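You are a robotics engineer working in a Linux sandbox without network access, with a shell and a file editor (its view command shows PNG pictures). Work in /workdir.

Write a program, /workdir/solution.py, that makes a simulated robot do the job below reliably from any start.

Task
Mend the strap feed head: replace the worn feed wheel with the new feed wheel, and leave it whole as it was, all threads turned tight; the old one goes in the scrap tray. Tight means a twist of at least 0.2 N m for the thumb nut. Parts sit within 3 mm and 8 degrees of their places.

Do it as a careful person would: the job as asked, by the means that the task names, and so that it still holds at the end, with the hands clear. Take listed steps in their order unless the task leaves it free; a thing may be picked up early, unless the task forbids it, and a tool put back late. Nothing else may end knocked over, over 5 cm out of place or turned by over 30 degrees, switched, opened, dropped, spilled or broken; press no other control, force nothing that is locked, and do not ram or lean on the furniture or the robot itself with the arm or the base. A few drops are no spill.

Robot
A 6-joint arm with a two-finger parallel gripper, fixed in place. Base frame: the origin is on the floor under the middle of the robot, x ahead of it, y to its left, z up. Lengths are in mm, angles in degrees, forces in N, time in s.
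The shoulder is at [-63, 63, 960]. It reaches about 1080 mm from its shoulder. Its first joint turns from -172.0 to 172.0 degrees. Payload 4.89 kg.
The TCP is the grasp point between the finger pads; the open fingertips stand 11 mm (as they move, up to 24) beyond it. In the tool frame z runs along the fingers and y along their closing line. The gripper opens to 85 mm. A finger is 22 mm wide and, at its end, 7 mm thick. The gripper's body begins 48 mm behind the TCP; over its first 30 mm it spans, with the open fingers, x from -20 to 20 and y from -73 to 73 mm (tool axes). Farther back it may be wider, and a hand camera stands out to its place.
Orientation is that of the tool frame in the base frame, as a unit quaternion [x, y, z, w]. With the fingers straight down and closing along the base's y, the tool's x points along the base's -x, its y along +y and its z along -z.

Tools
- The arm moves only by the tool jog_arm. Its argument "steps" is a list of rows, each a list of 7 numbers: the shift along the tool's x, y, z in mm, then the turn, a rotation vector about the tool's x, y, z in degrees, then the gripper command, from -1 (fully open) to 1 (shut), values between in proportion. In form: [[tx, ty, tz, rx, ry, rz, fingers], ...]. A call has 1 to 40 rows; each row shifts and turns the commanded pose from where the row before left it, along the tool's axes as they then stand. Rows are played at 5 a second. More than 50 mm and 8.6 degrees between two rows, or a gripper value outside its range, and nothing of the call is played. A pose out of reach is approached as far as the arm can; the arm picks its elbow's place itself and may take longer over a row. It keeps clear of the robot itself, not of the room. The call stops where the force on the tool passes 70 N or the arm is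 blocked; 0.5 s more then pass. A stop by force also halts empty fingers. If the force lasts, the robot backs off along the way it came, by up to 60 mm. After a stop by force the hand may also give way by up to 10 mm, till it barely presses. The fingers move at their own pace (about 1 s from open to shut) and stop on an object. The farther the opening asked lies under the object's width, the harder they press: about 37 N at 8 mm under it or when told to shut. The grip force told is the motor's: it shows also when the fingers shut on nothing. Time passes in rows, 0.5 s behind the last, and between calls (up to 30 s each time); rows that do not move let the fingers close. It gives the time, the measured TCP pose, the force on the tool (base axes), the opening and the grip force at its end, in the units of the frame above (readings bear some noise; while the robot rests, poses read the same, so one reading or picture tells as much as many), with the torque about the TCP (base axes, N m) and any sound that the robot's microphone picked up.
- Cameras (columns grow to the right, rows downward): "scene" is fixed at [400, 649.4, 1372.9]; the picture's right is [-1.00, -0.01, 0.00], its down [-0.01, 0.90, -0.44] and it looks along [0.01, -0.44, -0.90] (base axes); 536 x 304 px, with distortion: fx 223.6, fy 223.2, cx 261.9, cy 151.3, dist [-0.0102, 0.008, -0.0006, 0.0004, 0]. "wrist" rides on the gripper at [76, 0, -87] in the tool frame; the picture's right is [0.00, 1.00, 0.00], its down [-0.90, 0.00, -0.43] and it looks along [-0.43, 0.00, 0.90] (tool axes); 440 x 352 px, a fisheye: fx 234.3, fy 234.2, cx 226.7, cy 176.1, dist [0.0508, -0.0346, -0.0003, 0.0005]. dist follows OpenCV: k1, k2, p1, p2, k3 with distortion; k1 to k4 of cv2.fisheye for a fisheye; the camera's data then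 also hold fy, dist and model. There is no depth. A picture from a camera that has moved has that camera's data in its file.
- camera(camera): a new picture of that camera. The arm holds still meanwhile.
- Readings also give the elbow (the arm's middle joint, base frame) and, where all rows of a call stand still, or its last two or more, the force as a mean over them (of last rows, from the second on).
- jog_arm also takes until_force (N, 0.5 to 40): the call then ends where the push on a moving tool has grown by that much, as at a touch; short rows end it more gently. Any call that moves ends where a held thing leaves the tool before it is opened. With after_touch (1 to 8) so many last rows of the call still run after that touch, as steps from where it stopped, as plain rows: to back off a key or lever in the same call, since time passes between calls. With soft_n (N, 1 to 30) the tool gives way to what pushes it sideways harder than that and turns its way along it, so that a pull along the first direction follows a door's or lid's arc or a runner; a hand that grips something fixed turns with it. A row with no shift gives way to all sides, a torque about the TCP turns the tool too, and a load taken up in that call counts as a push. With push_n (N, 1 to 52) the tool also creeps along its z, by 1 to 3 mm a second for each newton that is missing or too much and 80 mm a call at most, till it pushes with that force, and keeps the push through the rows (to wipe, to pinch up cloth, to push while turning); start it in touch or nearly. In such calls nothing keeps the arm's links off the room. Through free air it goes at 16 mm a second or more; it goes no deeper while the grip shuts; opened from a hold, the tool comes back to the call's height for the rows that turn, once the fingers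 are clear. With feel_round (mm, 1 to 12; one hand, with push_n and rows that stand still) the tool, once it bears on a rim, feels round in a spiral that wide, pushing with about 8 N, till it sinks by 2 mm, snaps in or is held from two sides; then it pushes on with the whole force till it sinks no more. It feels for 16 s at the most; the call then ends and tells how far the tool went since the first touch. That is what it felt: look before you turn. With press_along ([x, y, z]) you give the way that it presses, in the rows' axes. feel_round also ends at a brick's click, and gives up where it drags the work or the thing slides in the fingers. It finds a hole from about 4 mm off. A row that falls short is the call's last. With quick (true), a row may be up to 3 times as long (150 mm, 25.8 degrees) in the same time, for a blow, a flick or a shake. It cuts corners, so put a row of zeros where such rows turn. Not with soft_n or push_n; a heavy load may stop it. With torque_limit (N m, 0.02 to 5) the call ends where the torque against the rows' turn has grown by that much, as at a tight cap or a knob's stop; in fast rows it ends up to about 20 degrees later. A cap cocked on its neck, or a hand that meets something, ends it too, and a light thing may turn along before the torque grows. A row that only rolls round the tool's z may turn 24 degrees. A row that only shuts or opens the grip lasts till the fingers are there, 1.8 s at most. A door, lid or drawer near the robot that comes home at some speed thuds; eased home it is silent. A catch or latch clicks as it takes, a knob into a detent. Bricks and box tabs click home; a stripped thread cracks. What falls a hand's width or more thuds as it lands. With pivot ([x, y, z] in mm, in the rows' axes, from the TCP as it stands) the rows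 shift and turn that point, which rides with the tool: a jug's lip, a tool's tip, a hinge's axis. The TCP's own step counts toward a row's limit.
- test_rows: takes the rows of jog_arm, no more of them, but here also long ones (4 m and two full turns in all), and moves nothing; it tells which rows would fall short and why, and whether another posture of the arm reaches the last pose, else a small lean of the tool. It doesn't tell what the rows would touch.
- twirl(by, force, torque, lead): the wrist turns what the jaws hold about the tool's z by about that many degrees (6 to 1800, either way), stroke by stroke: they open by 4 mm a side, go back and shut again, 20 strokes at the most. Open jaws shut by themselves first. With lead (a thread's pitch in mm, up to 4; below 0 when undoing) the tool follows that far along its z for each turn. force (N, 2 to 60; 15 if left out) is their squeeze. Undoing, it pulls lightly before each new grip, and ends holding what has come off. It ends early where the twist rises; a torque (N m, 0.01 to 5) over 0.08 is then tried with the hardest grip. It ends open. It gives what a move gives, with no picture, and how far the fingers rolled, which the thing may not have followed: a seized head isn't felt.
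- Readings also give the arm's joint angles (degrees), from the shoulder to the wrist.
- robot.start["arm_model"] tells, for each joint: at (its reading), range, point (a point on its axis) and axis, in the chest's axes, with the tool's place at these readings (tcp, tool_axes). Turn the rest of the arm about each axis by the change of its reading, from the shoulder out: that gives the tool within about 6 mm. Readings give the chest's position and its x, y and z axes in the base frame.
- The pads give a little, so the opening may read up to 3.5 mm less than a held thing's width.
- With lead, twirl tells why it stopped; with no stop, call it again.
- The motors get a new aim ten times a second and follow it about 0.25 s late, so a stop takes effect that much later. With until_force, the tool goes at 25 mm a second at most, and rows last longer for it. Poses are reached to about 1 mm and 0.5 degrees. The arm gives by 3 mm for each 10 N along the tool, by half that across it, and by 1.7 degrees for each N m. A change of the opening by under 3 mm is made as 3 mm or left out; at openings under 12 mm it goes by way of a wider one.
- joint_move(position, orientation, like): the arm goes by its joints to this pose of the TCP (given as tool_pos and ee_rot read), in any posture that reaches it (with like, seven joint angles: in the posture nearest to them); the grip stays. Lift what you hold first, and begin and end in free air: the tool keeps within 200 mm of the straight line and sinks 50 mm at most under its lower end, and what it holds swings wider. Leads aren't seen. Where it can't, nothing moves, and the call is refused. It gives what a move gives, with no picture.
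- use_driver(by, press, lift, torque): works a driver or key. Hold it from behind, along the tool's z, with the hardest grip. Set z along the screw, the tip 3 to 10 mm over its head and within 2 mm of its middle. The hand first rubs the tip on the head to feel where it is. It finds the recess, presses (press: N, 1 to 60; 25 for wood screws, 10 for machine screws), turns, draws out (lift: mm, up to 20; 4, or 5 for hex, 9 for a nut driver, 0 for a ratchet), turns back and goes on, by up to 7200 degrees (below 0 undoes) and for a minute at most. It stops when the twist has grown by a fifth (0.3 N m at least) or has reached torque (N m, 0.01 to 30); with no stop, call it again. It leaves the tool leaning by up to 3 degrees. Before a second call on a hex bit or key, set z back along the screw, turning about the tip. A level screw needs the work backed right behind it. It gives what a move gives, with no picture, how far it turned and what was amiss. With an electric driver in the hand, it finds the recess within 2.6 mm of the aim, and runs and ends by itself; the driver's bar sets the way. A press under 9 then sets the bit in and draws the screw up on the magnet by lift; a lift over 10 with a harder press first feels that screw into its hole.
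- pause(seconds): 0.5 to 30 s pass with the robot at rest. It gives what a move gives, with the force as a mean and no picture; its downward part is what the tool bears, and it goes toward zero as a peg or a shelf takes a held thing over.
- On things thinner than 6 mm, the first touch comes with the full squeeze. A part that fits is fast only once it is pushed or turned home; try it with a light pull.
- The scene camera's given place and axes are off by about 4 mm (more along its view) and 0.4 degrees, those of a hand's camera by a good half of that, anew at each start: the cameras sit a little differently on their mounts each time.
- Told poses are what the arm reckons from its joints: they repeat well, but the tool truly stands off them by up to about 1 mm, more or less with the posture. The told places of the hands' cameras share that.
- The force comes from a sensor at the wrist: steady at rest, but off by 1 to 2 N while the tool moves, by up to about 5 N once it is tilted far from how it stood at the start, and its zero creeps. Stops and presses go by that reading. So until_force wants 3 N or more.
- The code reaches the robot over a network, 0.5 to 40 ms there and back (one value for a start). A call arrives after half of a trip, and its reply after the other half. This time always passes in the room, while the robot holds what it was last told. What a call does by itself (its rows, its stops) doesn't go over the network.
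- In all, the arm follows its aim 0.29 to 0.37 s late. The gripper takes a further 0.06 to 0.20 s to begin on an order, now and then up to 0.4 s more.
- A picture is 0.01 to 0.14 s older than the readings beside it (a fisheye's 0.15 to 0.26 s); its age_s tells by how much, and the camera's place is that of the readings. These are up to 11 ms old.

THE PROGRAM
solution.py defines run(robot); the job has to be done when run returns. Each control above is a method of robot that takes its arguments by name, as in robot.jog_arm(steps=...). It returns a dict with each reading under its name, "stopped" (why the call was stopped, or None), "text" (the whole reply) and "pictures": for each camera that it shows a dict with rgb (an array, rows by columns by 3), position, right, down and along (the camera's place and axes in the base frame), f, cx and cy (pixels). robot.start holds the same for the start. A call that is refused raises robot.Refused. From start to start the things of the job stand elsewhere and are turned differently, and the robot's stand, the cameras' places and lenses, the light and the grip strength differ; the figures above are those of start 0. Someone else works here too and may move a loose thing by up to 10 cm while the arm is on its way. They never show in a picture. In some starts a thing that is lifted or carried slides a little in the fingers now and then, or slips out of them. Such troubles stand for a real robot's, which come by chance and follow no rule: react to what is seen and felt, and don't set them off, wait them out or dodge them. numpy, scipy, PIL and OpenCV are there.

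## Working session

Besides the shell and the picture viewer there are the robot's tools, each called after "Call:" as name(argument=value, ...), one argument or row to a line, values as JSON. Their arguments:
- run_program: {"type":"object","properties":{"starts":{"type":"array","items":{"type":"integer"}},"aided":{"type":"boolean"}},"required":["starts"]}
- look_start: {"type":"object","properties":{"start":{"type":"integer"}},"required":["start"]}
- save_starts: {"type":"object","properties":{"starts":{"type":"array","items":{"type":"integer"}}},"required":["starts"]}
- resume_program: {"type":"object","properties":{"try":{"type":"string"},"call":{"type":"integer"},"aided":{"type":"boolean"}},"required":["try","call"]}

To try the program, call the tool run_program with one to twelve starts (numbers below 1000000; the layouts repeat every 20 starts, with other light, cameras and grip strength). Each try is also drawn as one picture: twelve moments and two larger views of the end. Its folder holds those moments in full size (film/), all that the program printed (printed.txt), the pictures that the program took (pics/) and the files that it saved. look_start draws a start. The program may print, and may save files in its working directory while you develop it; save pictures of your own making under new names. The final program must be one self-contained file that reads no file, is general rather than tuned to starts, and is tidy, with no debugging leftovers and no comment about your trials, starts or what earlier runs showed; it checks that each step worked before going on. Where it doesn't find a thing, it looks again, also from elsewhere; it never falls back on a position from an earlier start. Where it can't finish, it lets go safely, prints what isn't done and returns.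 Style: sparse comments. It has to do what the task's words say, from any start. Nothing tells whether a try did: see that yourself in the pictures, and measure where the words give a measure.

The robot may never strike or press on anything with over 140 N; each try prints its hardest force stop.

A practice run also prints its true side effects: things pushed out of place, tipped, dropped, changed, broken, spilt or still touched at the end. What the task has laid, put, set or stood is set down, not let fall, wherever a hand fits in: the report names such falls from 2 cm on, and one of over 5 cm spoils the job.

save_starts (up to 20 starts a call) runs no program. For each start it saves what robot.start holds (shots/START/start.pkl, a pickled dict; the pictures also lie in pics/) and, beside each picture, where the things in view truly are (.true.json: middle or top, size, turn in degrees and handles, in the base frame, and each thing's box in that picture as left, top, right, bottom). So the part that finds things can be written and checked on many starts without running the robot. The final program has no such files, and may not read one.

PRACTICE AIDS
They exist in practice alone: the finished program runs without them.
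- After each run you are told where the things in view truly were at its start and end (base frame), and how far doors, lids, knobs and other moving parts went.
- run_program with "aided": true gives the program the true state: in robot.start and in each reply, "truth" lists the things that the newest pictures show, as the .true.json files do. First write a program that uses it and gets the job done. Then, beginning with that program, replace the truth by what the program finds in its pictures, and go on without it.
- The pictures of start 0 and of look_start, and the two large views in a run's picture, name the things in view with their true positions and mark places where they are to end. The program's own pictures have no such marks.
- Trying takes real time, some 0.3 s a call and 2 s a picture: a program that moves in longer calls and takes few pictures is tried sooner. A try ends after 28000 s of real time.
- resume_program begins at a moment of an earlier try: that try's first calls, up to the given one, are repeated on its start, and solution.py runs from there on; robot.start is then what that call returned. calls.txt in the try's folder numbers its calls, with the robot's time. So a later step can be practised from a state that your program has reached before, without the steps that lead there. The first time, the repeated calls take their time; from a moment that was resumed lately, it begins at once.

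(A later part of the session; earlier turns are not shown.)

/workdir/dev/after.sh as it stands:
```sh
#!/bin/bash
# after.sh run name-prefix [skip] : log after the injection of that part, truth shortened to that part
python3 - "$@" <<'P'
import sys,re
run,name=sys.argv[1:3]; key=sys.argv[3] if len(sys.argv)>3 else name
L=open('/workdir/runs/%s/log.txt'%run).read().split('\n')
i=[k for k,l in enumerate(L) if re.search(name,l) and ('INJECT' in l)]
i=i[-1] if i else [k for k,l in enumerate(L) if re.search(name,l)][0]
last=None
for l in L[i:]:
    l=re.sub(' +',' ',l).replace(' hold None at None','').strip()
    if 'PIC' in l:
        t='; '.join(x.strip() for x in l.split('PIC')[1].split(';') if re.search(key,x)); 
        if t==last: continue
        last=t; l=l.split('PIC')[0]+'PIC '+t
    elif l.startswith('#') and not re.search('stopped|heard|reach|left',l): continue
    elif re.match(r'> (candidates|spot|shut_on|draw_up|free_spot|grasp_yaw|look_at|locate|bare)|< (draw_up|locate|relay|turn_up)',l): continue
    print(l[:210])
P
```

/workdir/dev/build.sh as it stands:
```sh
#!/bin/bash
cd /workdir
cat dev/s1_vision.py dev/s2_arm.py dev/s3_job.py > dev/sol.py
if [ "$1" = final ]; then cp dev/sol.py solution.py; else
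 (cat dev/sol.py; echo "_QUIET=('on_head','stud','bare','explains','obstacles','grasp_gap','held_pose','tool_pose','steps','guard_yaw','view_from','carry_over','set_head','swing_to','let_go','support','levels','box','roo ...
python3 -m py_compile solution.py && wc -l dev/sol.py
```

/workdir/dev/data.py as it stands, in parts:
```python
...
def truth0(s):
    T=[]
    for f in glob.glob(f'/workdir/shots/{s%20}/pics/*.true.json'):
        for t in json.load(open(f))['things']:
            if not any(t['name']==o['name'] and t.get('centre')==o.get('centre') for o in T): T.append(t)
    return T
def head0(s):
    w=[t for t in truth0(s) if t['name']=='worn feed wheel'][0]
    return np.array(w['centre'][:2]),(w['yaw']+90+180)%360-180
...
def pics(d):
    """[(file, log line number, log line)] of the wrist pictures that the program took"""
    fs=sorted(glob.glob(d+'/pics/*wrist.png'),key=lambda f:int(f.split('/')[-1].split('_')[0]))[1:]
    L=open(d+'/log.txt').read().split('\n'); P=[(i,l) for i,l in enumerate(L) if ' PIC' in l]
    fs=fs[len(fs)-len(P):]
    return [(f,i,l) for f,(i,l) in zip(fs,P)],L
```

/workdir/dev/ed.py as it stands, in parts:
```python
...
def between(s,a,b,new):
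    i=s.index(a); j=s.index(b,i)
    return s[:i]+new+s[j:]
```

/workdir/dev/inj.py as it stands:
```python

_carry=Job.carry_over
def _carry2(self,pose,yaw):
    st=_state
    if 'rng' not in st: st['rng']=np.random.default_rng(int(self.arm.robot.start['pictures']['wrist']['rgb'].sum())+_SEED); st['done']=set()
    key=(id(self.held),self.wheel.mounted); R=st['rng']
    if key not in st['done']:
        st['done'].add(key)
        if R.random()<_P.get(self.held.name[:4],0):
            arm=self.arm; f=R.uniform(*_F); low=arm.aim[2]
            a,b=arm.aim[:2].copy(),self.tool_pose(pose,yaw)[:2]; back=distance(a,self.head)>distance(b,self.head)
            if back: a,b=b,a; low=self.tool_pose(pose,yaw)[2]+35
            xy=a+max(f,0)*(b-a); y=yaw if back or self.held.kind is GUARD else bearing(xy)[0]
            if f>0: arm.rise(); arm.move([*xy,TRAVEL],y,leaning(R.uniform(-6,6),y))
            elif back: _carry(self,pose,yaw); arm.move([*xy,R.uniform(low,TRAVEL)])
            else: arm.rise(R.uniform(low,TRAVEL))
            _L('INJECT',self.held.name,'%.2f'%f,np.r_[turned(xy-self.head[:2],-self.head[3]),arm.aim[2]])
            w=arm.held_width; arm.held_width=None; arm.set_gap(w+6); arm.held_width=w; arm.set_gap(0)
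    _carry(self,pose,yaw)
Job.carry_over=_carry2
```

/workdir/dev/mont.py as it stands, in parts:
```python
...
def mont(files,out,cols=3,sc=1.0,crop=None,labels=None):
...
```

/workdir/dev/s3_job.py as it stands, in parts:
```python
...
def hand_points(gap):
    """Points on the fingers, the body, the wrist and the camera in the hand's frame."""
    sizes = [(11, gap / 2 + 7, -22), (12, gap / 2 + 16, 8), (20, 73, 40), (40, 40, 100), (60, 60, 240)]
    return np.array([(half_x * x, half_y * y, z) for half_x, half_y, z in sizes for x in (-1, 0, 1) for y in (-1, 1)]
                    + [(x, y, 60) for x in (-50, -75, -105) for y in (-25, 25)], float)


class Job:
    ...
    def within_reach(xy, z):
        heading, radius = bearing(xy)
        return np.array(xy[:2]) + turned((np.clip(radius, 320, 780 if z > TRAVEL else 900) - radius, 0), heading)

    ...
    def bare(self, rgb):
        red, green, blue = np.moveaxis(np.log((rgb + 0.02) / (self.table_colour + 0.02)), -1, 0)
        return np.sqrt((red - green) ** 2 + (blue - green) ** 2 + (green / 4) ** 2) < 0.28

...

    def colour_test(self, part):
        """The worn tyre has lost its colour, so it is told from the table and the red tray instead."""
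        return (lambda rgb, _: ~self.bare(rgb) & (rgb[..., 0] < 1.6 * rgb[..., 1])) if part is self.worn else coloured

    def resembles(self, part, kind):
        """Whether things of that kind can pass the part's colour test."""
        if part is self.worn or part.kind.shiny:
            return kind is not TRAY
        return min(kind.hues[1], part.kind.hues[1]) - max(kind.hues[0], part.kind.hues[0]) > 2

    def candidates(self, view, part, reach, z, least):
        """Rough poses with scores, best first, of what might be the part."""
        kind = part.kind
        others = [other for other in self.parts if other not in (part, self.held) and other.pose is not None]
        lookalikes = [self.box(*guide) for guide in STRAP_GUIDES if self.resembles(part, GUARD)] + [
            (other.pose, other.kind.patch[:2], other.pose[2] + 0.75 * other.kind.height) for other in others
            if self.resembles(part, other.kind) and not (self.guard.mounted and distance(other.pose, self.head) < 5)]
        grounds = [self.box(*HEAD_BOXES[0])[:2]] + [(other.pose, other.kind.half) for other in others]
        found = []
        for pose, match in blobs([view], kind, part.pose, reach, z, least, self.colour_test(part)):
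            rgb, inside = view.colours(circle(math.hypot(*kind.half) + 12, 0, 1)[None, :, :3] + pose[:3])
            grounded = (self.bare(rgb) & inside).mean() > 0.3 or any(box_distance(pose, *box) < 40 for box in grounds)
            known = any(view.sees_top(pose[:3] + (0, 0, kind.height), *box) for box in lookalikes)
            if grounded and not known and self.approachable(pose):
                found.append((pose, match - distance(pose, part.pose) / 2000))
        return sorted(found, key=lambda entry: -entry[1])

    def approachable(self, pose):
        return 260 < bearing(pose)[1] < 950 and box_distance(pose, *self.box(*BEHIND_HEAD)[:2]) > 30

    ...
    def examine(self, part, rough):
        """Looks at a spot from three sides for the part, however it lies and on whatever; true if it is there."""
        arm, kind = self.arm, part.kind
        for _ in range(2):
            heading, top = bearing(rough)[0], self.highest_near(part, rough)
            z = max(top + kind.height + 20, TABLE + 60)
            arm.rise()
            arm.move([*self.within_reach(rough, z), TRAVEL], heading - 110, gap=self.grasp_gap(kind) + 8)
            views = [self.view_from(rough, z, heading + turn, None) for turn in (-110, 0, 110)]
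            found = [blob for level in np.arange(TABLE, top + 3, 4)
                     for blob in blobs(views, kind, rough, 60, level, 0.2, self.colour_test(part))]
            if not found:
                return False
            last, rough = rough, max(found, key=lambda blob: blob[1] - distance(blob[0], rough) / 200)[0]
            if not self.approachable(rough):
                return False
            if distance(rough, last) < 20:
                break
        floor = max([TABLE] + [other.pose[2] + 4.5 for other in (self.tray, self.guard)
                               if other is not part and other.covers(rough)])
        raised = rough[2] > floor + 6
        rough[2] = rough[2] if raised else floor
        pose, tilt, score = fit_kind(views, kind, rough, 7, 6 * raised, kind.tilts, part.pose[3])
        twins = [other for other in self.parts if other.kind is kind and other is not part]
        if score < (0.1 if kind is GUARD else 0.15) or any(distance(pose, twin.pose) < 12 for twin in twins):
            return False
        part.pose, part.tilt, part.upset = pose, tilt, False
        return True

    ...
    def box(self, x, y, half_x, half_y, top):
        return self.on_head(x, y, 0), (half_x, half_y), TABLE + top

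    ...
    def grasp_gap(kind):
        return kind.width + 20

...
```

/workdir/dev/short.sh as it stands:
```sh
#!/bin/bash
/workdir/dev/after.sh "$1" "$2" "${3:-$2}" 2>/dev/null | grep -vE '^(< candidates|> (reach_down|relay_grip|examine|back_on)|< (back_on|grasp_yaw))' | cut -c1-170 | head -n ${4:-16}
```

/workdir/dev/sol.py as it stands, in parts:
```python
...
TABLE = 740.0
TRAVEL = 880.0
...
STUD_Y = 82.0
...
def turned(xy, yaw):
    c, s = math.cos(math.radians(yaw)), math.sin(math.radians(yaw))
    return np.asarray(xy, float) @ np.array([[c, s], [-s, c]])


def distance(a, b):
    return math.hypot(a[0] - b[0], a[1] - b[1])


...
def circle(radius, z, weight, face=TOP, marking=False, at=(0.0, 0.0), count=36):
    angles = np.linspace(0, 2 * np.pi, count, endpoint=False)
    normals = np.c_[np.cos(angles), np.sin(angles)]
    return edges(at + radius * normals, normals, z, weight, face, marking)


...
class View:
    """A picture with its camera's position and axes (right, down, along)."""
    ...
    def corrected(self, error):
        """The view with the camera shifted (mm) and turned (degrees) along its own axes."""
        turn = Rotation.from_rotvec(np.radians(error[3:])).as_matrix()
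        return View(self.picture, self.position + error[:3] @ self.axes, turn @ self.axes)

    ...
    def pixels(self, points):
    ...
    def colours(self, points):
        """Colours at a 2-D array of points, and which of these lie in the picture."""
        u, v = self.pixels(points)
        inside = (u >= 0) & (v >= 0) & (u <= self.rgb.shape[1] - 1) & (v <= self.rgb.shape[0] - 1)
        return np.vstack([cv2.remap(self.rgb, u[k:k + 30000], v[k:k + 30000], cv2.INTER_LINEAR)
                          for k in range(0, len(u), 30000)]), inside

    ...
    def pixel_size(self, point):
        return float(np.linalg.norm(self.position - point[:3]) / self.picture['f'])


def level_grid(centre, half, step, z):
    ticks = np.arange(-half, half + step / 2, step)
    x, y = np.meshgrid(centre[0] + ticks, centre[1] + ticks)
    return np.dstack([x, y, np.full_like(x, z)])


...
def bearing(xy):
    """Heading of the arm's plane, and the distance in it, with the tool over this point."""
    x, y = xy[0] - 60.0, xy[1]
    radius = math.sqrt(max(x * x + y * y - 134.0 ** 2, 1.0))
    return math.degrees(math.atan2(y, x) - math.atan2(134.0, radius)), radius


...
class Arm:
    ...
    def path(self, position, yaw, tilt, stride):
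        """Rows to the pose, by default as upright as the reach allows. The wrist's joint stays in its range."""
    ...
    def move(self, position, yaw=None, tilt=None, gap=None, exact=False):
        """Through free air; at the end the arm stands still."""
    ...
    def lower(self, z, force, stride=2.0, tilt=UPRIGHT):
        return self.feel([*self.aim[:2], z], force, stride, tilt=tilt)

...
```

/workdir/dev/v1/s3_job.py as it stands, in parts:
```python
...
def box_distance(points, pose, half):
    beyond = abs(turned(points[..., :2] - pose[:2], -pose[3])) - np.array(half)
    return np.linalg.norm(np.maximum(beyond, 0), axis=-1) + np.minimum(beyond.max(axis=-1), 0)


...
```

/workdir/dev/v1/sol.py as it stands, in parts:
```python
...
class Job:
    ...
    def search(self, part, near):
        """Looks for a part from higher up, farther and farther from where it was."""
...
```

```bash
cd /workdir; cat dev/mont.py; cat shots/3/pics/*.true.json | python3 -c "
import sys,re
print(re.findall(r'\{\"name\": \"leaflet\".*?\}',sys.stdin.read()))"; cat shots/13/pics/*.true.json | python3 -c "
import sys,re
print(re.findall(r'\{\"name\": \"leaflet\".*?\}',sys.stdin.read()))"; ls runs/026_start72 runs/026_start72/film
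```

```text
import sys,cv2,numpy as np
def mont(files,out,cols=3,sc=1.0,crop=None,labels=None):
    ims=[]
    for k,f in enumerate(files):
        im=cv2.imread(f) if isinstance(f,str) else f
        if crop: im=im[crop[1]:crop[3],crop[0]:crop[2]]
        im=cv2.resize(im,None,fx=sc,fy=sc,interpolation=cv2.INTER_CUBIC)
        lab=labels[k] if labels else (f.split('/')[-1][:3] if isinstance(f,str) else str(k))
        cv2.putText(im,lab,(5,18),0,0.55,(0,255,255),2); ims.append(im)
    h=max(i.shape[0] for i in ims);w=max(i.shape[1] for i in ims)
    M=np.zeros(((len(ims)+cols-1)//cols*h,cols*w,3),np.uint8)
    for k,im in enumerate(ims): M[k//cols*h:k//cols*h+im.shape[0],k%cols*w:k%cols*w+im.shape[1]]=im
    cv2.imwrite(out,M)
if __name__=='__main__':
    mont(sys.argv[4:],sys.argv[1],int(sys.argv[2]),float(sys.argv[3]))
['{"name": "leaflet", "centre": [932.0, 111.0, 873.0], "size": [420.0, 193.0, 265.0], "yaw": -101.0, "tilt": 0, "foot_top_z": [740.0, 1005.0], "box": [25, 76, 165, 208]}', '{"name": "leaflet", "centre": [932.0, 111.0, 873.0], "size": [420.0, 193.0, 265.0], "yaw": -101.0, "tilt": 0, "foot_top_z": [740.0, 1005.0], "box": [124, 205, 337, 331]}']
['{"name": "leaflet", "centre": [733.0, -670.0, 873.0], "size": [420.0, 193.0, 265.0], "yaw": -139.0, "tilt": 0, "foot_top_z": [740.0, 1005.0], "box": [8, 145, 141, 243]}', '{"name": "leaflet", "centre": [733.0, -670.0, 873.0], "size": [420.0, 193.0, 265.0], "yaw": -139.0, "tilt": 0, "foot_top_z": [740.0, 1005.0], "box": [3, 151, 231, 343]}']
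runs/026_start72:
cal.pkl
calls.txt
ex.pkl
film
film.png
log.txt
pics
printed.txt
solution.py

runs/026_start72/film:
00_0s.png
01_24s.png
02_49s.png
03_78s.png
04_103s.png
05_131s.png
06_167s.png
07_211s.png
08_263s.png
09_345s.png
10_432s.png
11_530s.png
```

View /workdir/runs/027_start11/pics/000_scene.png

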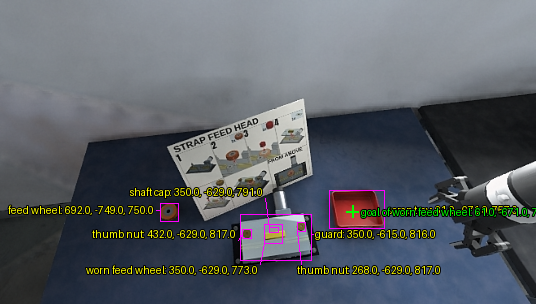

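```bash
cd /workdir; cat dev/data.py; ls runs/025_start60/pics | head -8; cat runs/025_start60/pics/$(ls runs/025_start60/pics | sed -n 6p) | head -c 600; du -sh runs; df -h . | tail -1
```

```text
import json,glob,pickle,numpy as np,cv2
def truth0(s):
    T=[]
    for f in glob.glob(f'/workdir/shots/{s%20}/pics/*.true.json'):
        for t in json.load(open(f))['things']:
            if not any(t['name']==o['name'] and t.get('centre')==o.get('centre') for o in T): T.append(t)
    return T
def head0(s):
    w=[t for t in truth0(s) if t['name']=='worn feed wheel'][0]
    return np.array(w['centre'][:2]),(w['yaw']+90+180)%360-180
def rot(h):
    h=np.radians(h); return np.array([[np.cos(h),-np.sin(h)],[np.sin(h),np.cos(h)]])
def pics(d):
    """[(file, log line number, log line)] of the wrist pictures that the program took"""
    fs=sorted(glob.glob(d+'/pics/*wrist.png'),key=lambda f:int(f.split('/')[-1].split('_')[0]))[1:]
    L=open(d+'/log.txt').read().split('\n'); P=[(i,l) for i,l in enumerate(L) if ' PIC' in l]
    fs=fs[len(fs)-len(P):]
    return [(f,i,l) for f,(i,l) in zip(fs,P)],L
000_scene.json
000_scene.png
000_wrist.json
000_wrist.png
003_wrist.json
003_wrist.png
006_wrist.json
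006_wrist.png
�PNG

IHDR�`F���IDATx^d�׳�ivމ��OWYY޻�h�fH��QWRH1!]�Q�@�4 �@�8�Bs!��Е4�� �����2Y�3Of��qz~����b(++��6������,�oqaaaq)���NΖ�V�����-�������������xv>^���זVN�^���_<ޛMON�OOOO�ѥ��U��������dyey)�������Y�ͅ��ώON���y�����<o���ӓ����r��/��-�L�3��|b9����b~�������,w\Y���It��L��ӽ���W'+����텅����4�]\<:=���OO�7�/.//.����v���Օ嵅���奅����c�A���,g:˫�+Zg5;9>;_�`�Ζ���ˋ�)w�$3��,c�?2��Y-,f�Ya>�k�b��K}���:����&�ْӓ�,Q��U��1o�0?�2�Z��Ȃ,.���o��޽����'�KO��,��]�vki}iuier���\�J����9��fV&+M.���!3����R>�k��r^c3��en�1.3G	runs
/dev/vda        252G  2.7G   79G   4% /
```

```bash
cd /workdir; cat runs/025_start60/pics/006_wrist.json; echo; cat > dev/t15.py <<'E'
import sys,glob,pickle
sys.path.insert(0,'dev')
from sol import *
from data import *
def load(f):
    j=json.load(open(f[:-3]+'json')); j['rgb']=cv2.imread(f)[...,::-1]; return View(j)
for d in sorted(glob.glob('runs/02[3-6]_start*')):
    try: P,L=pics(d); head,err=pickle.load(open(d+'/cal.pkl','rb'))
    except Exception as e: continue
    i=[k for k,l in enumerate(L) if '> lift_off <worn' in l]
    if not i: continue
    # pictures with the guard off and the worn wheel on its seat, or else in the tray
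    rows=[]
    import re
    for f,k,l in P:
        m=re.search(r'worn fe \[(.*?)\] y\S+ t0',l); g=re.search(r'guard \[(.*?)\]',l)
        if not m: continue
        c=np.array(eval(m.group(1)))
        if abs(c[2]-754)>5 and abs(c[2]-750)>2: continue
        v=load(f).corrected(err)
        if v.pixel_size(c)>1.3: continue
        pts=circle(23,10,1)[:,:3]+c
        u,w=v.pixels(pts)
        ok=(w<215)&(w>0)&(u>0)&(u<439)
        if ok.sum()<15: continue
        rows.append(np.median(v.colours(pts[None])[0][0][ok],axis=0))
    v=load(P[1][0]); rgb=v.rgb[200:,:].reshape(-1,3); paper=np.median(rgb[rgb.sum(1)>np.percentile(rgb.sum(1),85)],axis=0)
    if rows:
        t=np.median(rows,axis=0); print(d[5:],'tyre',np.round(t,2),'r/b %.2f r/g %.2f'%(t[0]/t[2],t[0]/t[1]),'paper',np.round(paper,2),'%.2f'%(paper[0]/paper[2]))
E
python3 dev/t15.py
```

```text
{"position": [413.8, 348.1, 1166.5], "right": [-0.0117, 0.9999, 0.0016], "down": [0.9038, 0.0099, 0.4278], "along": [0.4278, 0.0063, -0.9039], "f": 234.3, "cx": 226.7, "cy": 176.1, "fy": 234.2, "dist": [0.0508, -0.0346, -0.0003, 0.0005], "model": "fisheye", "age_s": 0.18}Traceback (most recent call last):
  File "/workdir/dev/t15.py", line 18, in <module>
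    c=np.array(eval(m.group(1)))
               ~~~~^^^^^^^^^^^^
  File "<string>", line 1
    644.0, -145.0, 754.0] y-52.0 t180; scrap t [636.0, -105.0, 744.0] y-81.0 tNone; scrap t [636.0, -105.0, 757.0
                        ^
SyntaxError: unmatched ']'
```

```bash
cd /workdir; sed -i 's/worn fe \\\[(.\*?)\\\] y/worn fe \\[([^]]*)\\] y/' dev/t15.py; python3 dev/t15.py
```

```text
024_start43 tyre [0.51 0.39 0.29] r/b 1.73 r/g 1.32 paper [0.74 0.74 0.74] 1.00
025_start60 tyre [0.56 0.43 0.34] r/b 1.64 r/g 1.30 paper [0.83 0.82 0.81] 1.02
025_start61 tyre [0.64 0.55 0.53] r/b 1.21 r/g 1.16 paper [0.79 0.83 0.88] 0.90
025_start62 tyre [0.66 0.5  0.39] r/b 1.71 r/g 1.33 paper [0.99 0.99 0.99] 1.00
025_start63 tyre [0.72 0.65 0.63] r/b 1.15 r/g 1.11 paper [0.75 0.82 0.93] 0.80
025_start64 tyre [0.64 0.56 0.5 ] r/b 1.27 r/g 1.14 paper [0.86 0.92 0.95] 0.90
025_start66 tyre [0.57 0.4  0.29] r/b 1.92 r/g 1.41 paper [0.82 0.82 0.79] 1.03
025_start67 tyre [0.64 0.55 0.49] r/b 1.29 r/g 1.16 paper [0.9  0.94 0.98] 0.92
025_start68 tyre [0.58 0.52 0.47] r/b 1.22 r/g 1.12 paper [0.59 0.63 0.66] 0.89
025_start69 tyre [0.59 0.43 0.33] r/b 1.78 r/g 1.37 paper [0.74 0.72 0.7 ] 1.06
026_start70 tyre [0.43 0.34 0.3 ] r/b 1.43 r/g 1.27 paper [0.67 0.66 0.68] 0.99
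026_start72 tyre [0.23 0.19 0.16] r/b 1.47 r/g 1.22 paper [0.73 0.78 0.8 ] 0.91
026_start74 tyre [0.53 0.41 0.34] r/b 1.57 r/g 1.30 paper [0.87 0.9  0.93] 0.93
026_start75 tyre [0.51 0.4  0.33] r/b 1.56 r/g 1.28 paper [0.81 0.81 0.81] 1.00
026_start76 tyre [0.6  0.47 0.4 ] r/b 1.51 r/g 1.27 paper [0.82 0.8  0.83] 0.99
```

```bash
cd /workdir; cat > dev/t16.py <<'E'
import sys,glob,pickle
sys.path.insert(0,'dev')
from sol import *
from data import *
from mont import mont
def load(f):
    j=json.load(open(f[:-3]+'json')); j['rgb']=cv2.imread(f)[...,::-1]; return View(j)
d='runs/026_start73'; head,err=pickle.load(open(d+'/cal.pkl','rb'))
ims=[];lab=[]
fs=[f for f in glob.glob(d+'/pics/*wrist.png') if int(f.split('/')[-1].split('_')[0]) in (270,272,274,190,192,194)]
fs.sort(); print(fs)
for z in (38,44,52):
  for f in fs[:3]:
    v=load(f).corrected(err)
    g=level_grid((10,0),120,0.5,TABLE+z); g[...,:2]=head[:2]+turned(g[...,:2],head[3])
    im=np.uint8(np.clip(v.colours(g)[0][...,::-1]*255,0,255)).copy()
    for k in range(-100,131,20):
        cv2.line(im,((k+110)*2,0),((k+110)*2,480),(0,255,0) if k else (0,0,255),1)
    for k in range(-120,121,20):
        cv2.line(im,(0,(k+120)*2),(480,(k+120)*2),(0,255,0) if k else (0,0,255),1)
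    ims.append(im); lab.append('z%d'%z)
mont(ims,'dev/b.png',3,0.9,labels=lab)
E
python3 dev/t16.py
```

```text
['runs/026_start73/pics/270_wrist.png', 'runs/026_start73/pics/272_wrist.png', 'runs/026_start73/pics/274_wrist.png']
```

View /workdir/dev/b.png

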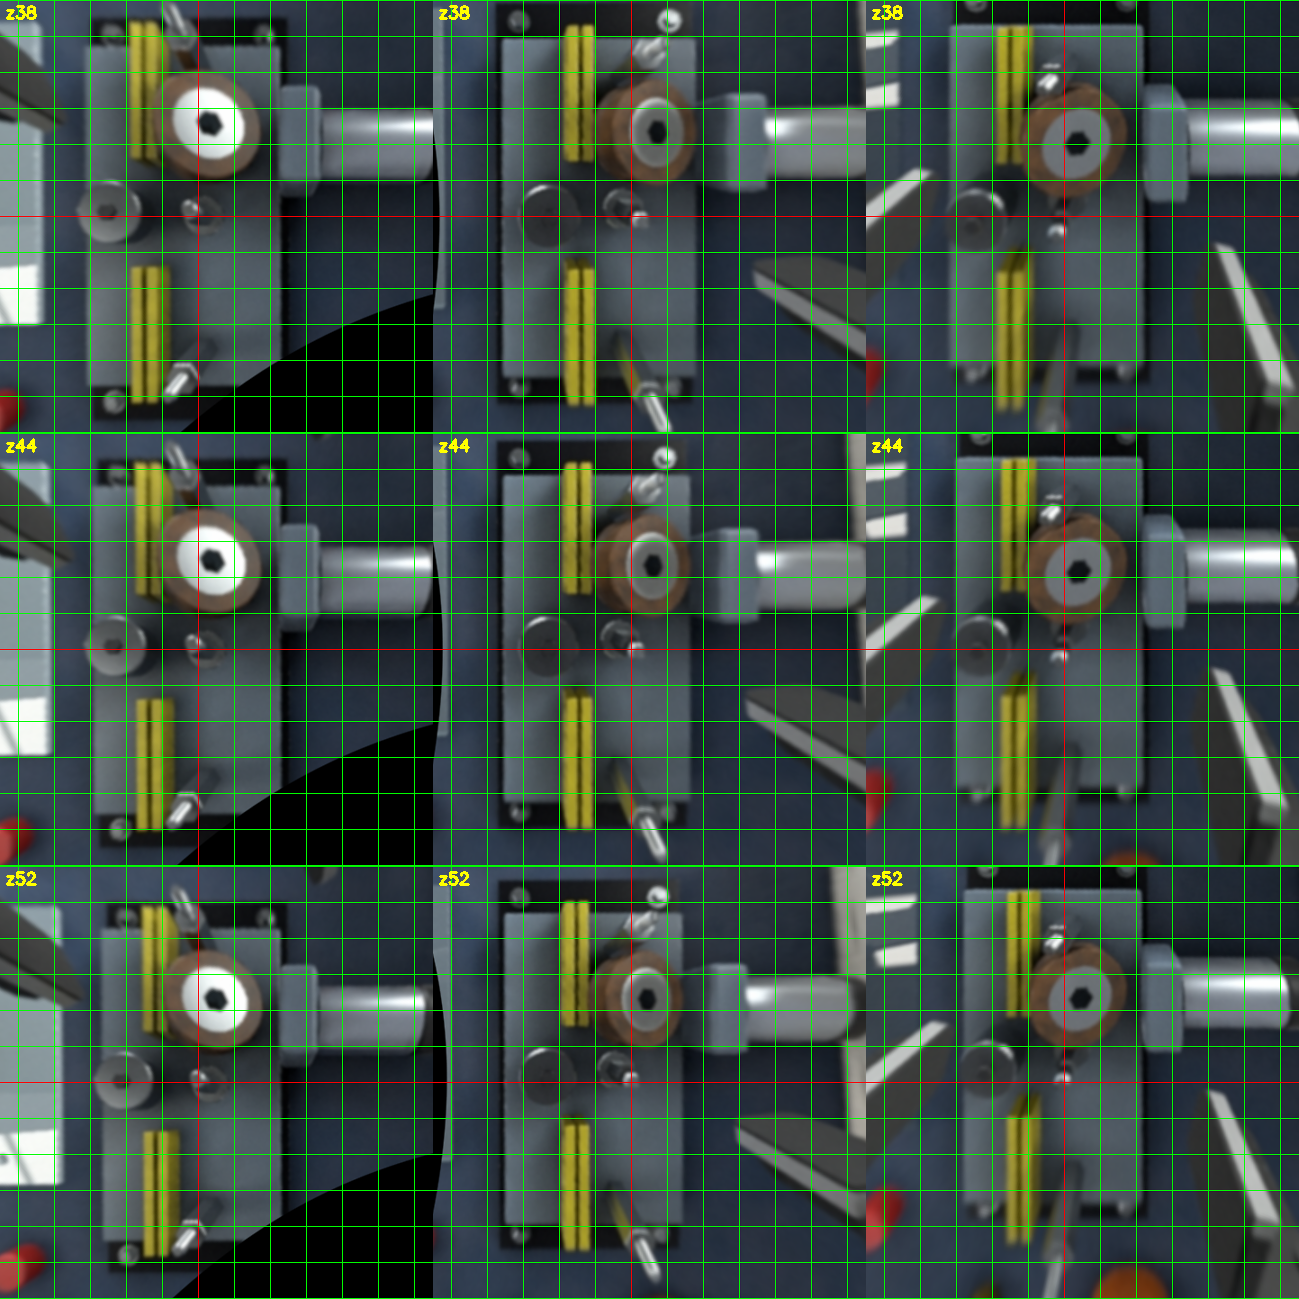

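```bash
cd /workdir; cat > dev/t17.py <<'E'
import sys,glob,pickle,re
sys.path.insert(0,'dev')
from sol import *
from data import *
n=0
for d in sorted(glob.glob('runs/0*_start*')):
    try: L=open(d+'/log.txt').read().split('\n')
    except: continue
    s=int(d.split('start')[1]); h,yaw=head0(s)
    T={t['name']:t for t in truth0(s)}
    seen={}
    if not any('PIC' in l and 'feed wh' in l for l in L): continue
    n+=1
    for k,l in enumerate(L):
        if ' PIC' not in l: continue
        for name,key in (('feed wheel',r'(?:PIC|;) feed wh \[([^]]*)\]'),('scrap tray',r'scrap t \[([^]]*)\]')):
            m=re.search(key,l)
            if not m or name not in T or name in seen: continue
            c=np.array(eval(m.group(1))); c0=np.array(T[name].get('centre') or T[name].get('top'))
            if abs(c[2]-c0[2])>1.5:
                if name=='feed wheel': seen[name]=1
                continue
            if distance(c,c0)>8:
                seen[name]=1; print(d[5:],name,'line',k,'of',len(L),'from',np.round(turned(c0[:2]-h,-yaw)),'to',np.round(turned(c[:2]-h,-yaw)),round(distance(c,c0)))
print(n)
E
python3 dev/t17.py
```

```text
014_start11 feed wheel line 368 of 772 from [120. 342.] to [-39. 302.] 164
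014_start19 feed wheel line 363 of 778 from [ 95. 183.] to [-110.  270.] 223
015_start29 feed wheel line 345 of 657 from [-157.  353.] to [-125.  292.] 69
022_start50 feed wheel line 438 of 914 from [ 18. 265.] to [ 36. 198.] 69
023_start58 feed wheel line 440 of 771 from [-135.  163.] to [-163.  143.] 34
024_start46 feed wheel line 508 of 1136 from [-59. 307.] to [-33. 197.] 113
024_start55 feed wheel line 425 of 1001 from [ -6. 191.] to [ 66. 249.] 92
60
```

```bash
cd /workdir; mkdir -p dev/v3; cp dev/s[123]_*.py dev/v3/; cat > dev/p1.py <<'E'
import sys; sys.path.insert(0,'dev')
from ed import *
s=open('dev/s3_job.py').read()
s=between(s,"HEAD_BOXES = [","\n# How far the hand","""HEAD_BASE = (-15, 0, 66, 134, 10)
STRAP_GUIDES = [(-28, 70, 8, 42, 42), (-28, -70, 8, 42, 42)]
HEAD_BOXES = [HEAD_BASE, *STRAP_GUIDES,
              (-15, 0, 58, 112, 22),                                 # plate
              (-47, 0, 16, 16, 46), (0, 0, 7, 7, 54),                # pinch roller, shaft
              (56, -40, 12, 27, 55), (108, -40, 45, 21, 55),         # gearbox, motor
              (0, STUD_Y, 7, 7, 86), (0, -STUD_Y, 7, 7, 86)]         # studs
BEHIND_HEAD = (320, 0, 135, 310, 270)                                # kept clear for the leaflet
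""")
print(s[:1100])
E
cat dev/ed.py; python3 dev/p1.py
```

```text
def sub(s,old,new):
    assert s.count(old)==1,(s.count(old),old)
    return s.replace(old,new)
def between(s,a,b,new):
    i=s.index(a); j=s.index(b,i)
    return s[:i]+new+s[j:]


# ---------------------------------------------------------------- the job

# Boxes (x, y, half x, half y, top over the table) in the head's frame.
HEAD_BASE = (-15, 0, 66, 134, 10)
STRAP_GUIDES = [(-28, 70, 8, 42, 42), (-28, -70, 8, 42, 42)]
HEAD_BOXES = [HEAD_BASE, *STRAP_GUIDES,
              (-15, 0, 58, 112, 22),                                 # plate
              (-47, 0, 16, 16, 46), (0, 0, 7, 7, 54),                # pinch roller, shaft
              (56, -40, 12, 27, 55), (108, -40, 45, 21, 55),         # gearbox, motor
              (0, STUD_Y, 7, 7, 86), (0, -STUD_Y, 7, 7, 86)]         # studs
BEHIND_HEAD = (320, 0, 135, 310, 270)                                # kept clear for the leaflet

# How far the hand may lean over the table with its camera on the low side, and on the high side.
CAMERA_LOW, CAMERA_HIGH = 33.0, 47.0


@dataclass(eq=False)
class Part:
    name: str
    kind: Kind
    pose: np.ndarray = None
    mounted: bool = False
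    tilt: float = 0.0    # towards its yaw
    upset: bool = False  # it may lie any way up

    def covers(self, point):
        re
```

```bash
cd /workdir; cat >> dev/p1.py <<'E'
s=sub(s,"self.box(*HEAD_BOXES[0])[:2]","self.box(*HEAD_BASE)[:2]")
s=sub(s,"""    sizes = [(11, gap / 2 + 7, -22), (12, gap / 2 + 16, 8), (20, 73, 40), (40, 40, 100), (60, 60, 240)]
""","""    sizes = [(11, gap / 2 - 4, -22), (11, gap / 2 + 7, -22), (12, gap / 2 + 16, 8),
             (20, 73, 40), (40, 40, 100), (60, 60, 240)]
""")
s=between(s,"    def colour_test(self, part):","    def resembles","""    def colour_test(self, part):
        return self.faded if part is self.worn else coloured

    def faded(self, rgb, _):
        \"\"\"The worn tyre has little colour left: it is warmer than table, steel and paper, but not red.\"\"\"
        red, green, blue = np.moveaxis(rgb, -1, 0)
        return ~self.bare(rgb) & (red > 1.08 * blue) & (red < 1.6 * green)

""")
s=sub(s,"260 < bearing(pose)[1] < 950 and box_distance(pose, *self.box(*BEHIND_HEAD)[:2]) > 30","260 < bearing(pose)[1] < 1050 and box_distance(pose, *self.box(*BEHIND_HEAD)[:2]) > 5")
s=sub(s,"""            arm.move([*self.within_reach(rough, z), TRAVEL], heading - 110, gap=self.grasp_gap(kind) + 8)
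""","""            arm.move([*self.within_reach(rough, z), TRAVEL], heading - 110, gap=self.grasp_gap(kind) + 8)
            if arm.lower(z, 8, 5, None):
                return False
""")
open('dev/s3_job.py','w').write(s)
E
python3 dev/p1.py >/dev/null; sed -i "s/'resembles')/'resembles','faded')/" dev/build.sh; (echo "_SEED=2; _P={'thum':0.0,'shaf':0.0,'guar':0.0,'worn':1.0,'new ':0.5}; _F=(-0.3,0.35)"; cat dev/inj.py) > dev/h.py; dev/build.sh dev/h.py
```

```text
1318 dev/sol.py
```

Call:
run_program(
  starts=[71,72,73,77,78,79],
  aided=true,
)

```text
start 71: the program ran to its end; ended at 351 s after 185 calls; force stops 0; side effects: feed wheel worn was dropped, not set down; picture: runs/028_start71/film.png
truly, at the start (base frame, mm): feed wheel middle [692.0, -748.0, 750.0], turned -166.0 degrees; guard middle [350.0, -615.0, 816.0], turned 180.0 degrees; shaft cap middle [350.0, -629.0, 791.0], turned 180.0 degrees; thumb nut middle [432.0, -629.0, 817.0], turned -180.0 degrees; thumb nut middle [268.0, -629.0, 817.0], turned -180.0 degrees; worn feed wheel middle [350.0, -629.0, 773.0], turned -180.0 degrees; scrap tray top [61.0, -671.0, 744.0], turned 174.0 degrees
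truly, at the end (base frame, mm): feed wheel middle [692.0, -748.0, 750.0], turned -166.0 degrees; guard middle [348.0, -459.0, 752.0], turned 180.0 degrees; shaft cap middle [190.0, -495.0, 748.0], turned 180.0 degrees; thumb nut middle [543.0, -564.0, 748.0], turned 173.0 degrees; thumb nut middle [155.0, -559.0, 748.0], turned 158.0 degrees; worn feed wheel middle [158.0, -769.0, 750.0], turned -175.0 degrees; scrap tray top [61.0, -671.0, 744.0], turned 174.0 degrees; scrap tray middle [61.0, -671.0, 757.0], turned 174.0 degrees; leaflet middle [399.0, -854.0, 873.0], turned -164.0 degrees
The guard has got away; looking for it.
The worn feed wheel has got away; looking for it.
Stopped: there is no room for the fingers round the worn feed wheel. Not done: put the worn wheel in the tray; fit the new wheel; press the shaft cap on; put the guard on; screw the first thumb nut tight; screw the second thumb nut tight; check the closed head.
t 351.3 calls 185

start 72: the program ran to its end; ended at 729 s after 393 calls; force stops 0; side effects: none; picture: runs/028_start72/film.png
truly, at the start (base frame, mm): feed wheel middle [688.0, 427.0, 750.0], turned 105.0 degrees; guard middle [615.0, 250.0, 816.0], turned -90.0 degrees; thumb nut middle [629.0, 332.0, 817.0], turned -90.0 degrees; thumb nut middle [629.0, 168.0, 817.0], turned -90.0 degrees; worn feed wheel middle [629.0, 250.0, 773.0], turned -90.0 degrees; scrap tray top [602.0, -56.0, 744.0], turned -88.0 degrees
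truly, at the end (base frame, mm): feed wheel middle [629.0, 250.0, 773.0], turned -151.0 degrees; guard middle [616.0, 250.0, 816.0], turned -90.0 degrees; thumb nut middle [629.0, 332.0, 817.0], turned 34.0 degrees; thumb nut middle [629.0, 168.0, 817.0], turned 28.0 degrees; worn feed wheel middle [602.0, -57.0, 754.0], turned 84.0 degrees; scrap tray top [602.0, -56.0, 744.0], turned -88.0 degrees; scrap tray middle [602.0, -56.0, 757.0], turned -88.0 degrees
The worn feed wheel has got away; looking for it.
The feed wheel is replaced and the head is closed.
t 729.0 calls 393

start 73: the program ran to its end; ended at 433 s after 239 calls; force stops 0; side effects: none; picture: runs/028_start73/film.png
truly, at the start (base frame, mm): feed wheel middle [791.0, -295.0, 750.0], turned -14.0 degrees; guard middle [612.0, -400.0, 816.0], turned -135.0 degrees; shaft cap middle [622.0, -409.0, 791.0], turned -135.0 degrees; thumb nut middle [680.0, -351.0, 817.0], turned -135.0 degrees; thumb nut middle [564.0, -467.0, 817.0], turned -135.0 degrees; worn feed wheel middle [622.0, -409.0, 773.0], turned -135.0 degrees; scrap tray top [434.0, -615.0, 744.0], turned -160.0 degrees; scrap tray middle [434.0, -615.0, 757.0], turned -160.0 degrees
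truly, at the end (base frame, mm): feed wheel middle [791.0, -295.0, 750.0], turned -14.0 degrees; guard middle [505.0, -290.0, 752.0], turned -135.0 degrees; shaft cap middle [640.0, -200.0, 748.0], turned -122.0 degrees; thumb nut middle [713.0, -227.0, 748.0], turned -138.0 degrees; thumb nut middle [413.0, -466.0, 748.0], turned -163.0 degrees; worn feed wheel middle [655.0, -384.0, 788.0], turned -17.0 degrees; scrap tray top [434.0, -615.0, 744.0], turned -160.0 degrees; leaflet middle [733.0, -670.0, 873.0], turned -139.0 degrees; scrap tray middle [434.0, -615.0, 757.0], turned -160.0 degrees
The worn feed wheel has got away; looking for it.
Stopped: the worn feed wheel was not found. Not done: put the worn wheel in the tray; fit the new wheel; press the shaft cap on; put the guard on; screw the first thumb nut tight; screw the second thumb nut tight; check the closed head.
t 433.0 calls 239

start 77: the program ran to its end; ended at 782 s after 412 calls; force stops 0; side effects: none; picture: runs/028_start77/film.png
truly, at the start (base frame, mm): feed wheel middle [420.0, 242.0, 750.0], turned 51.0 degrees; guard middle [615.0, 200.0, 816.0], turned -90.0 degrees; shaft cap middle [629.0, 200.0, 791.0], turned -90.0 degrees; thumb nut middle [629.0, 282.0, 817.0], turned -90.0 degrees; thumb nut middle [629.0, 118.0, 817.0], turned -90.0 degrees; worn feed wheel middle [629.0, 200.0, 773.0], turned -90.0 degrees; scrap tray top [514.0, -34.0, 744.0], turned -115.0 degrees
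truly, at the end (base frame, mm): feed wheel middle [629.0, 200.0, 773.0], turned 31.0 degrees; guard middle [616.0, 200.0, 816.0], turned -90.0 degrees; shaft cap middle [629.0, 200.0, 791.0], turned -78.0 degrees; thumb nut middle [629.0, 282.0, 817.0], turned 37.0 degrees; thumb nut middle [629.0, 118.0, 817.0], turned 27.0 degrees; worn feed wheel middle [516.0, -35.0, 754.0], turned -71.0 degrees; scrap tray top [514.0, -34.0, 744.0], turned -115.0 degrees; scrap tray middle [514.0, -34.0, 757.0], turned -115.0 degrees; leaflet middle [881.0, 239.0, 873.0], turned -94.0 degrees
The worn feed wheel has got away; looking for it.
The new feed wheel has got away; looking for it.
The feed wheel is replaced and the head is closed.
t 781.6 calls 412

start 78: the program ran to its end; ended at 721 s after 366 calls; force stops 0; side effects: none; picture: runs/028_start78/film.png
truly, at the start (base frame, mm): feed wheel middle [494.0, 463.0, 750.0], turned -78.0 degrees; guard middle [615.0, 300.0, 816.0], turned -90.0 degrees; thumb nut middle [629.0, 382.0, 817.0], turned -90.0 degrees; thumb nut middle [629.0, 218.0, 817.0], turned -90.0 degrees; worn feed wheel middle [629.0, 300.0, 773.0], turned -90.0 degrees; scrap tray top [566.0, -5.0, 744.0], turned -100.0 degrees; scrap tray middle [566.0, -5.0, 757.0], turned -100.0 degrees
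truly, at the end (base frame, mm): feed wheel middle [629.0, 300.0, 773.0], turned -90.0 degrees; guard middle [616.0, 299.0, 816.0], turned -90.0 degrees; thumb nut middle [629.0, 382.0, 817.0], turned 28.0 degrees; thumb nut middle [629.0, 218.0, 817.0], turned 46.0 degrees; worn feed wheel middle [565.0, -6.0, 754.0], turned 36.0 degrees; scrap tray top [566.0, -5.0, 744.0], turned -100.0 degrees; scrap tray middle [566.0, -5.0, 757.0], turned -100.0 degrees
The worn feed wheel has got away; looking for it.
The feed wheel is replaced and the head is closed.
t 720.8 calls 366

start 79: the program ran to its end; ended at 810 s after 401 calls; force stops 0; side effects: none; picture: runs/028_start79/film.png
truly, at the start (base frame, mm): feed wheel middle [960.0, -277.0, 750.0], turned -26.0 degrees; guard middle [753.0, -329.0, 816.0], turned -135.0 degrees; shaft cap middle [763.0, -339.0, 791.0], turned -135.0 degrees; thumb nut middle [821.0, -281.0, 817.0], turned -135.0 degrees; thumb nut middle [705.0, -397.0, 817.0], turned -135.0 degrees; worn feed wheel middle [763.0, -339.0, 773.0], turned -135.0 degrees; scrap tray top [548.0, -530.0, 744.0], turned -147.0 degrees
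truly, at the end (base frame, mm): feed wheel middle [763.0, -339.0, 773.0], turned 51.0 degrees; guard middle [754.0, -329.0, 816.0], turned -135.0 degrees; shaft cap middle [763.0, -339.0, 791.0], turned -135.0 degrees; thumb nut middle [821.0, -281.0, 817.0], turned 0.0 degrees; thumb nut middle [705.0, -397.0, 817.0], turned -15.0 degrees; worn feed wheel middle [549.0, -531.0, 754.0], turned -146.0 degrees; scrap tray top [548.0, -530.0, 744.0], turned -147.0 degrees; scrap tray middle [548.0, -530.0, 757.0], turned -147.0 degrees
The worn feed wheel has got away; looking for it.
The new feed wheel has got away; looking for it.
The feed wheel is replaced and the head is closed.
t 809.7 calls 401
```

```bash
cd /workdir; python3 dev/summ.py 'runs/028*'; dev/short.sh 028_start71 'worn' 'worn' 24; echo; dev/short.sh 028_start73 'worn' 'worn' 50; python3 dev/mont.py dev/a.png 3 1 $(ls runs/028_start71/pics/*wrist.png | tail -3) $(ls runs/028_start73/pics/*wrist.png | tail -22 | head -6)
```

```text
71 g45 |th u7 |th u7 |gu SLIP@816 thud exT0:0.32 |sh |wo DROP[ 14 -94 880] exT0:0.46
72 g40 |th u7 |th u7 |gu |sh |wo DROP[ -6 -79 880] exF0:0.06 exF0:0.07 exT0:0.39 |ne |sh feel |gu |th 8s T1 T1 |th 7s T9 T1
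73 g48 |th u7 |th u7 |gu |sh |wo DROP[ 3 -47 880 ] exF0:0.05 exF0:0.09 exF0:0.04 exF0:0.11 exF0:0.04 exF0:0.06
77 g45 |th u7 |th u7 |gu |sh |wo DROP[-13 -26 880] exT0:0.24 relay |ne DROP[ 0 -0 866] exT0:0.28 seated |sh nogrip exT0:0.45 |gu h(1.8,-1.0) h(1.5,-0.9) |th 7s T44 T0 |th 7s T13 T0
78 g37 |th u7 |th u7 |gu |sh |wo DROP[-14 -69 880] exT0:0.39 |ne |sh feel |gu exT0:0.32 |th feel 7s T29 T0 |th 7s T8 T0
79 g46 |th u7 |th u7 |gu |sh |wo DROP[ -0 -0 851] exT0:0.19 seated |ne relay DROP[-15 51 879] exT0:0.33 feel tw tw tw |sh feel |gu |th feel 7s T12 T0 |th 7s T7 T0
INJECT worn feed wheel 0.33 [ 14.31 -94.13 880.02]
> pick_up <worn feed wheel [ 255.5 -643.1 740. -84.47] t0 upset>
#176 PIC worn fe [158.0, -769.0, 750.0] y-175.0 t0
fit_kind 3 ([ 157.63 -768.7 740. -21.75] 0 0.46)
< examine True
> withdraw
< withdraw None
END head [ 349.67 -628.67 740. -90.09] cam [-1.14 0.88 3.8 0.06 -0.4 -0.22]


INJECT worn feed wheel 0.17 [ 3.15 -47.05 880.1 ]
> pick_up <worn feed wheel [ 590.7 -445.6 740. -51.01] t0 upset>
#153 PIC worn fe [655.0, -384.0, 788.0] y-17.0 t90
fit_kind 3 ([ 646.59 -377.74 793.62 -6.75] 0 0.05)
< examine False
fit_kind 3 ([ 542.24 -459.41 773.5 -5.62] 0 0.09)
< examine False
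fit_kind 3 ([ 646.3 -377.89 793.81 -6. ] 0 0.04)
< examine False
fit_kind 3 ([ 546.4 -450.12 759.75 -15. ] 0 0.11)
< examine False
fit_kind 3 ([ 645.26 -368.21 785.62 -6.56] 0 0.04)
< examine False
fit_kind 3 ([ 657.51 -362.81 784.62 20.62] 0 0.06)
< examine False
> withdraw
< withdraw None
END head [ 621.41 -409.7 740. -44.95] cam [ 0.12 2.26 2.15 0.08 -0.33 0.13]
```

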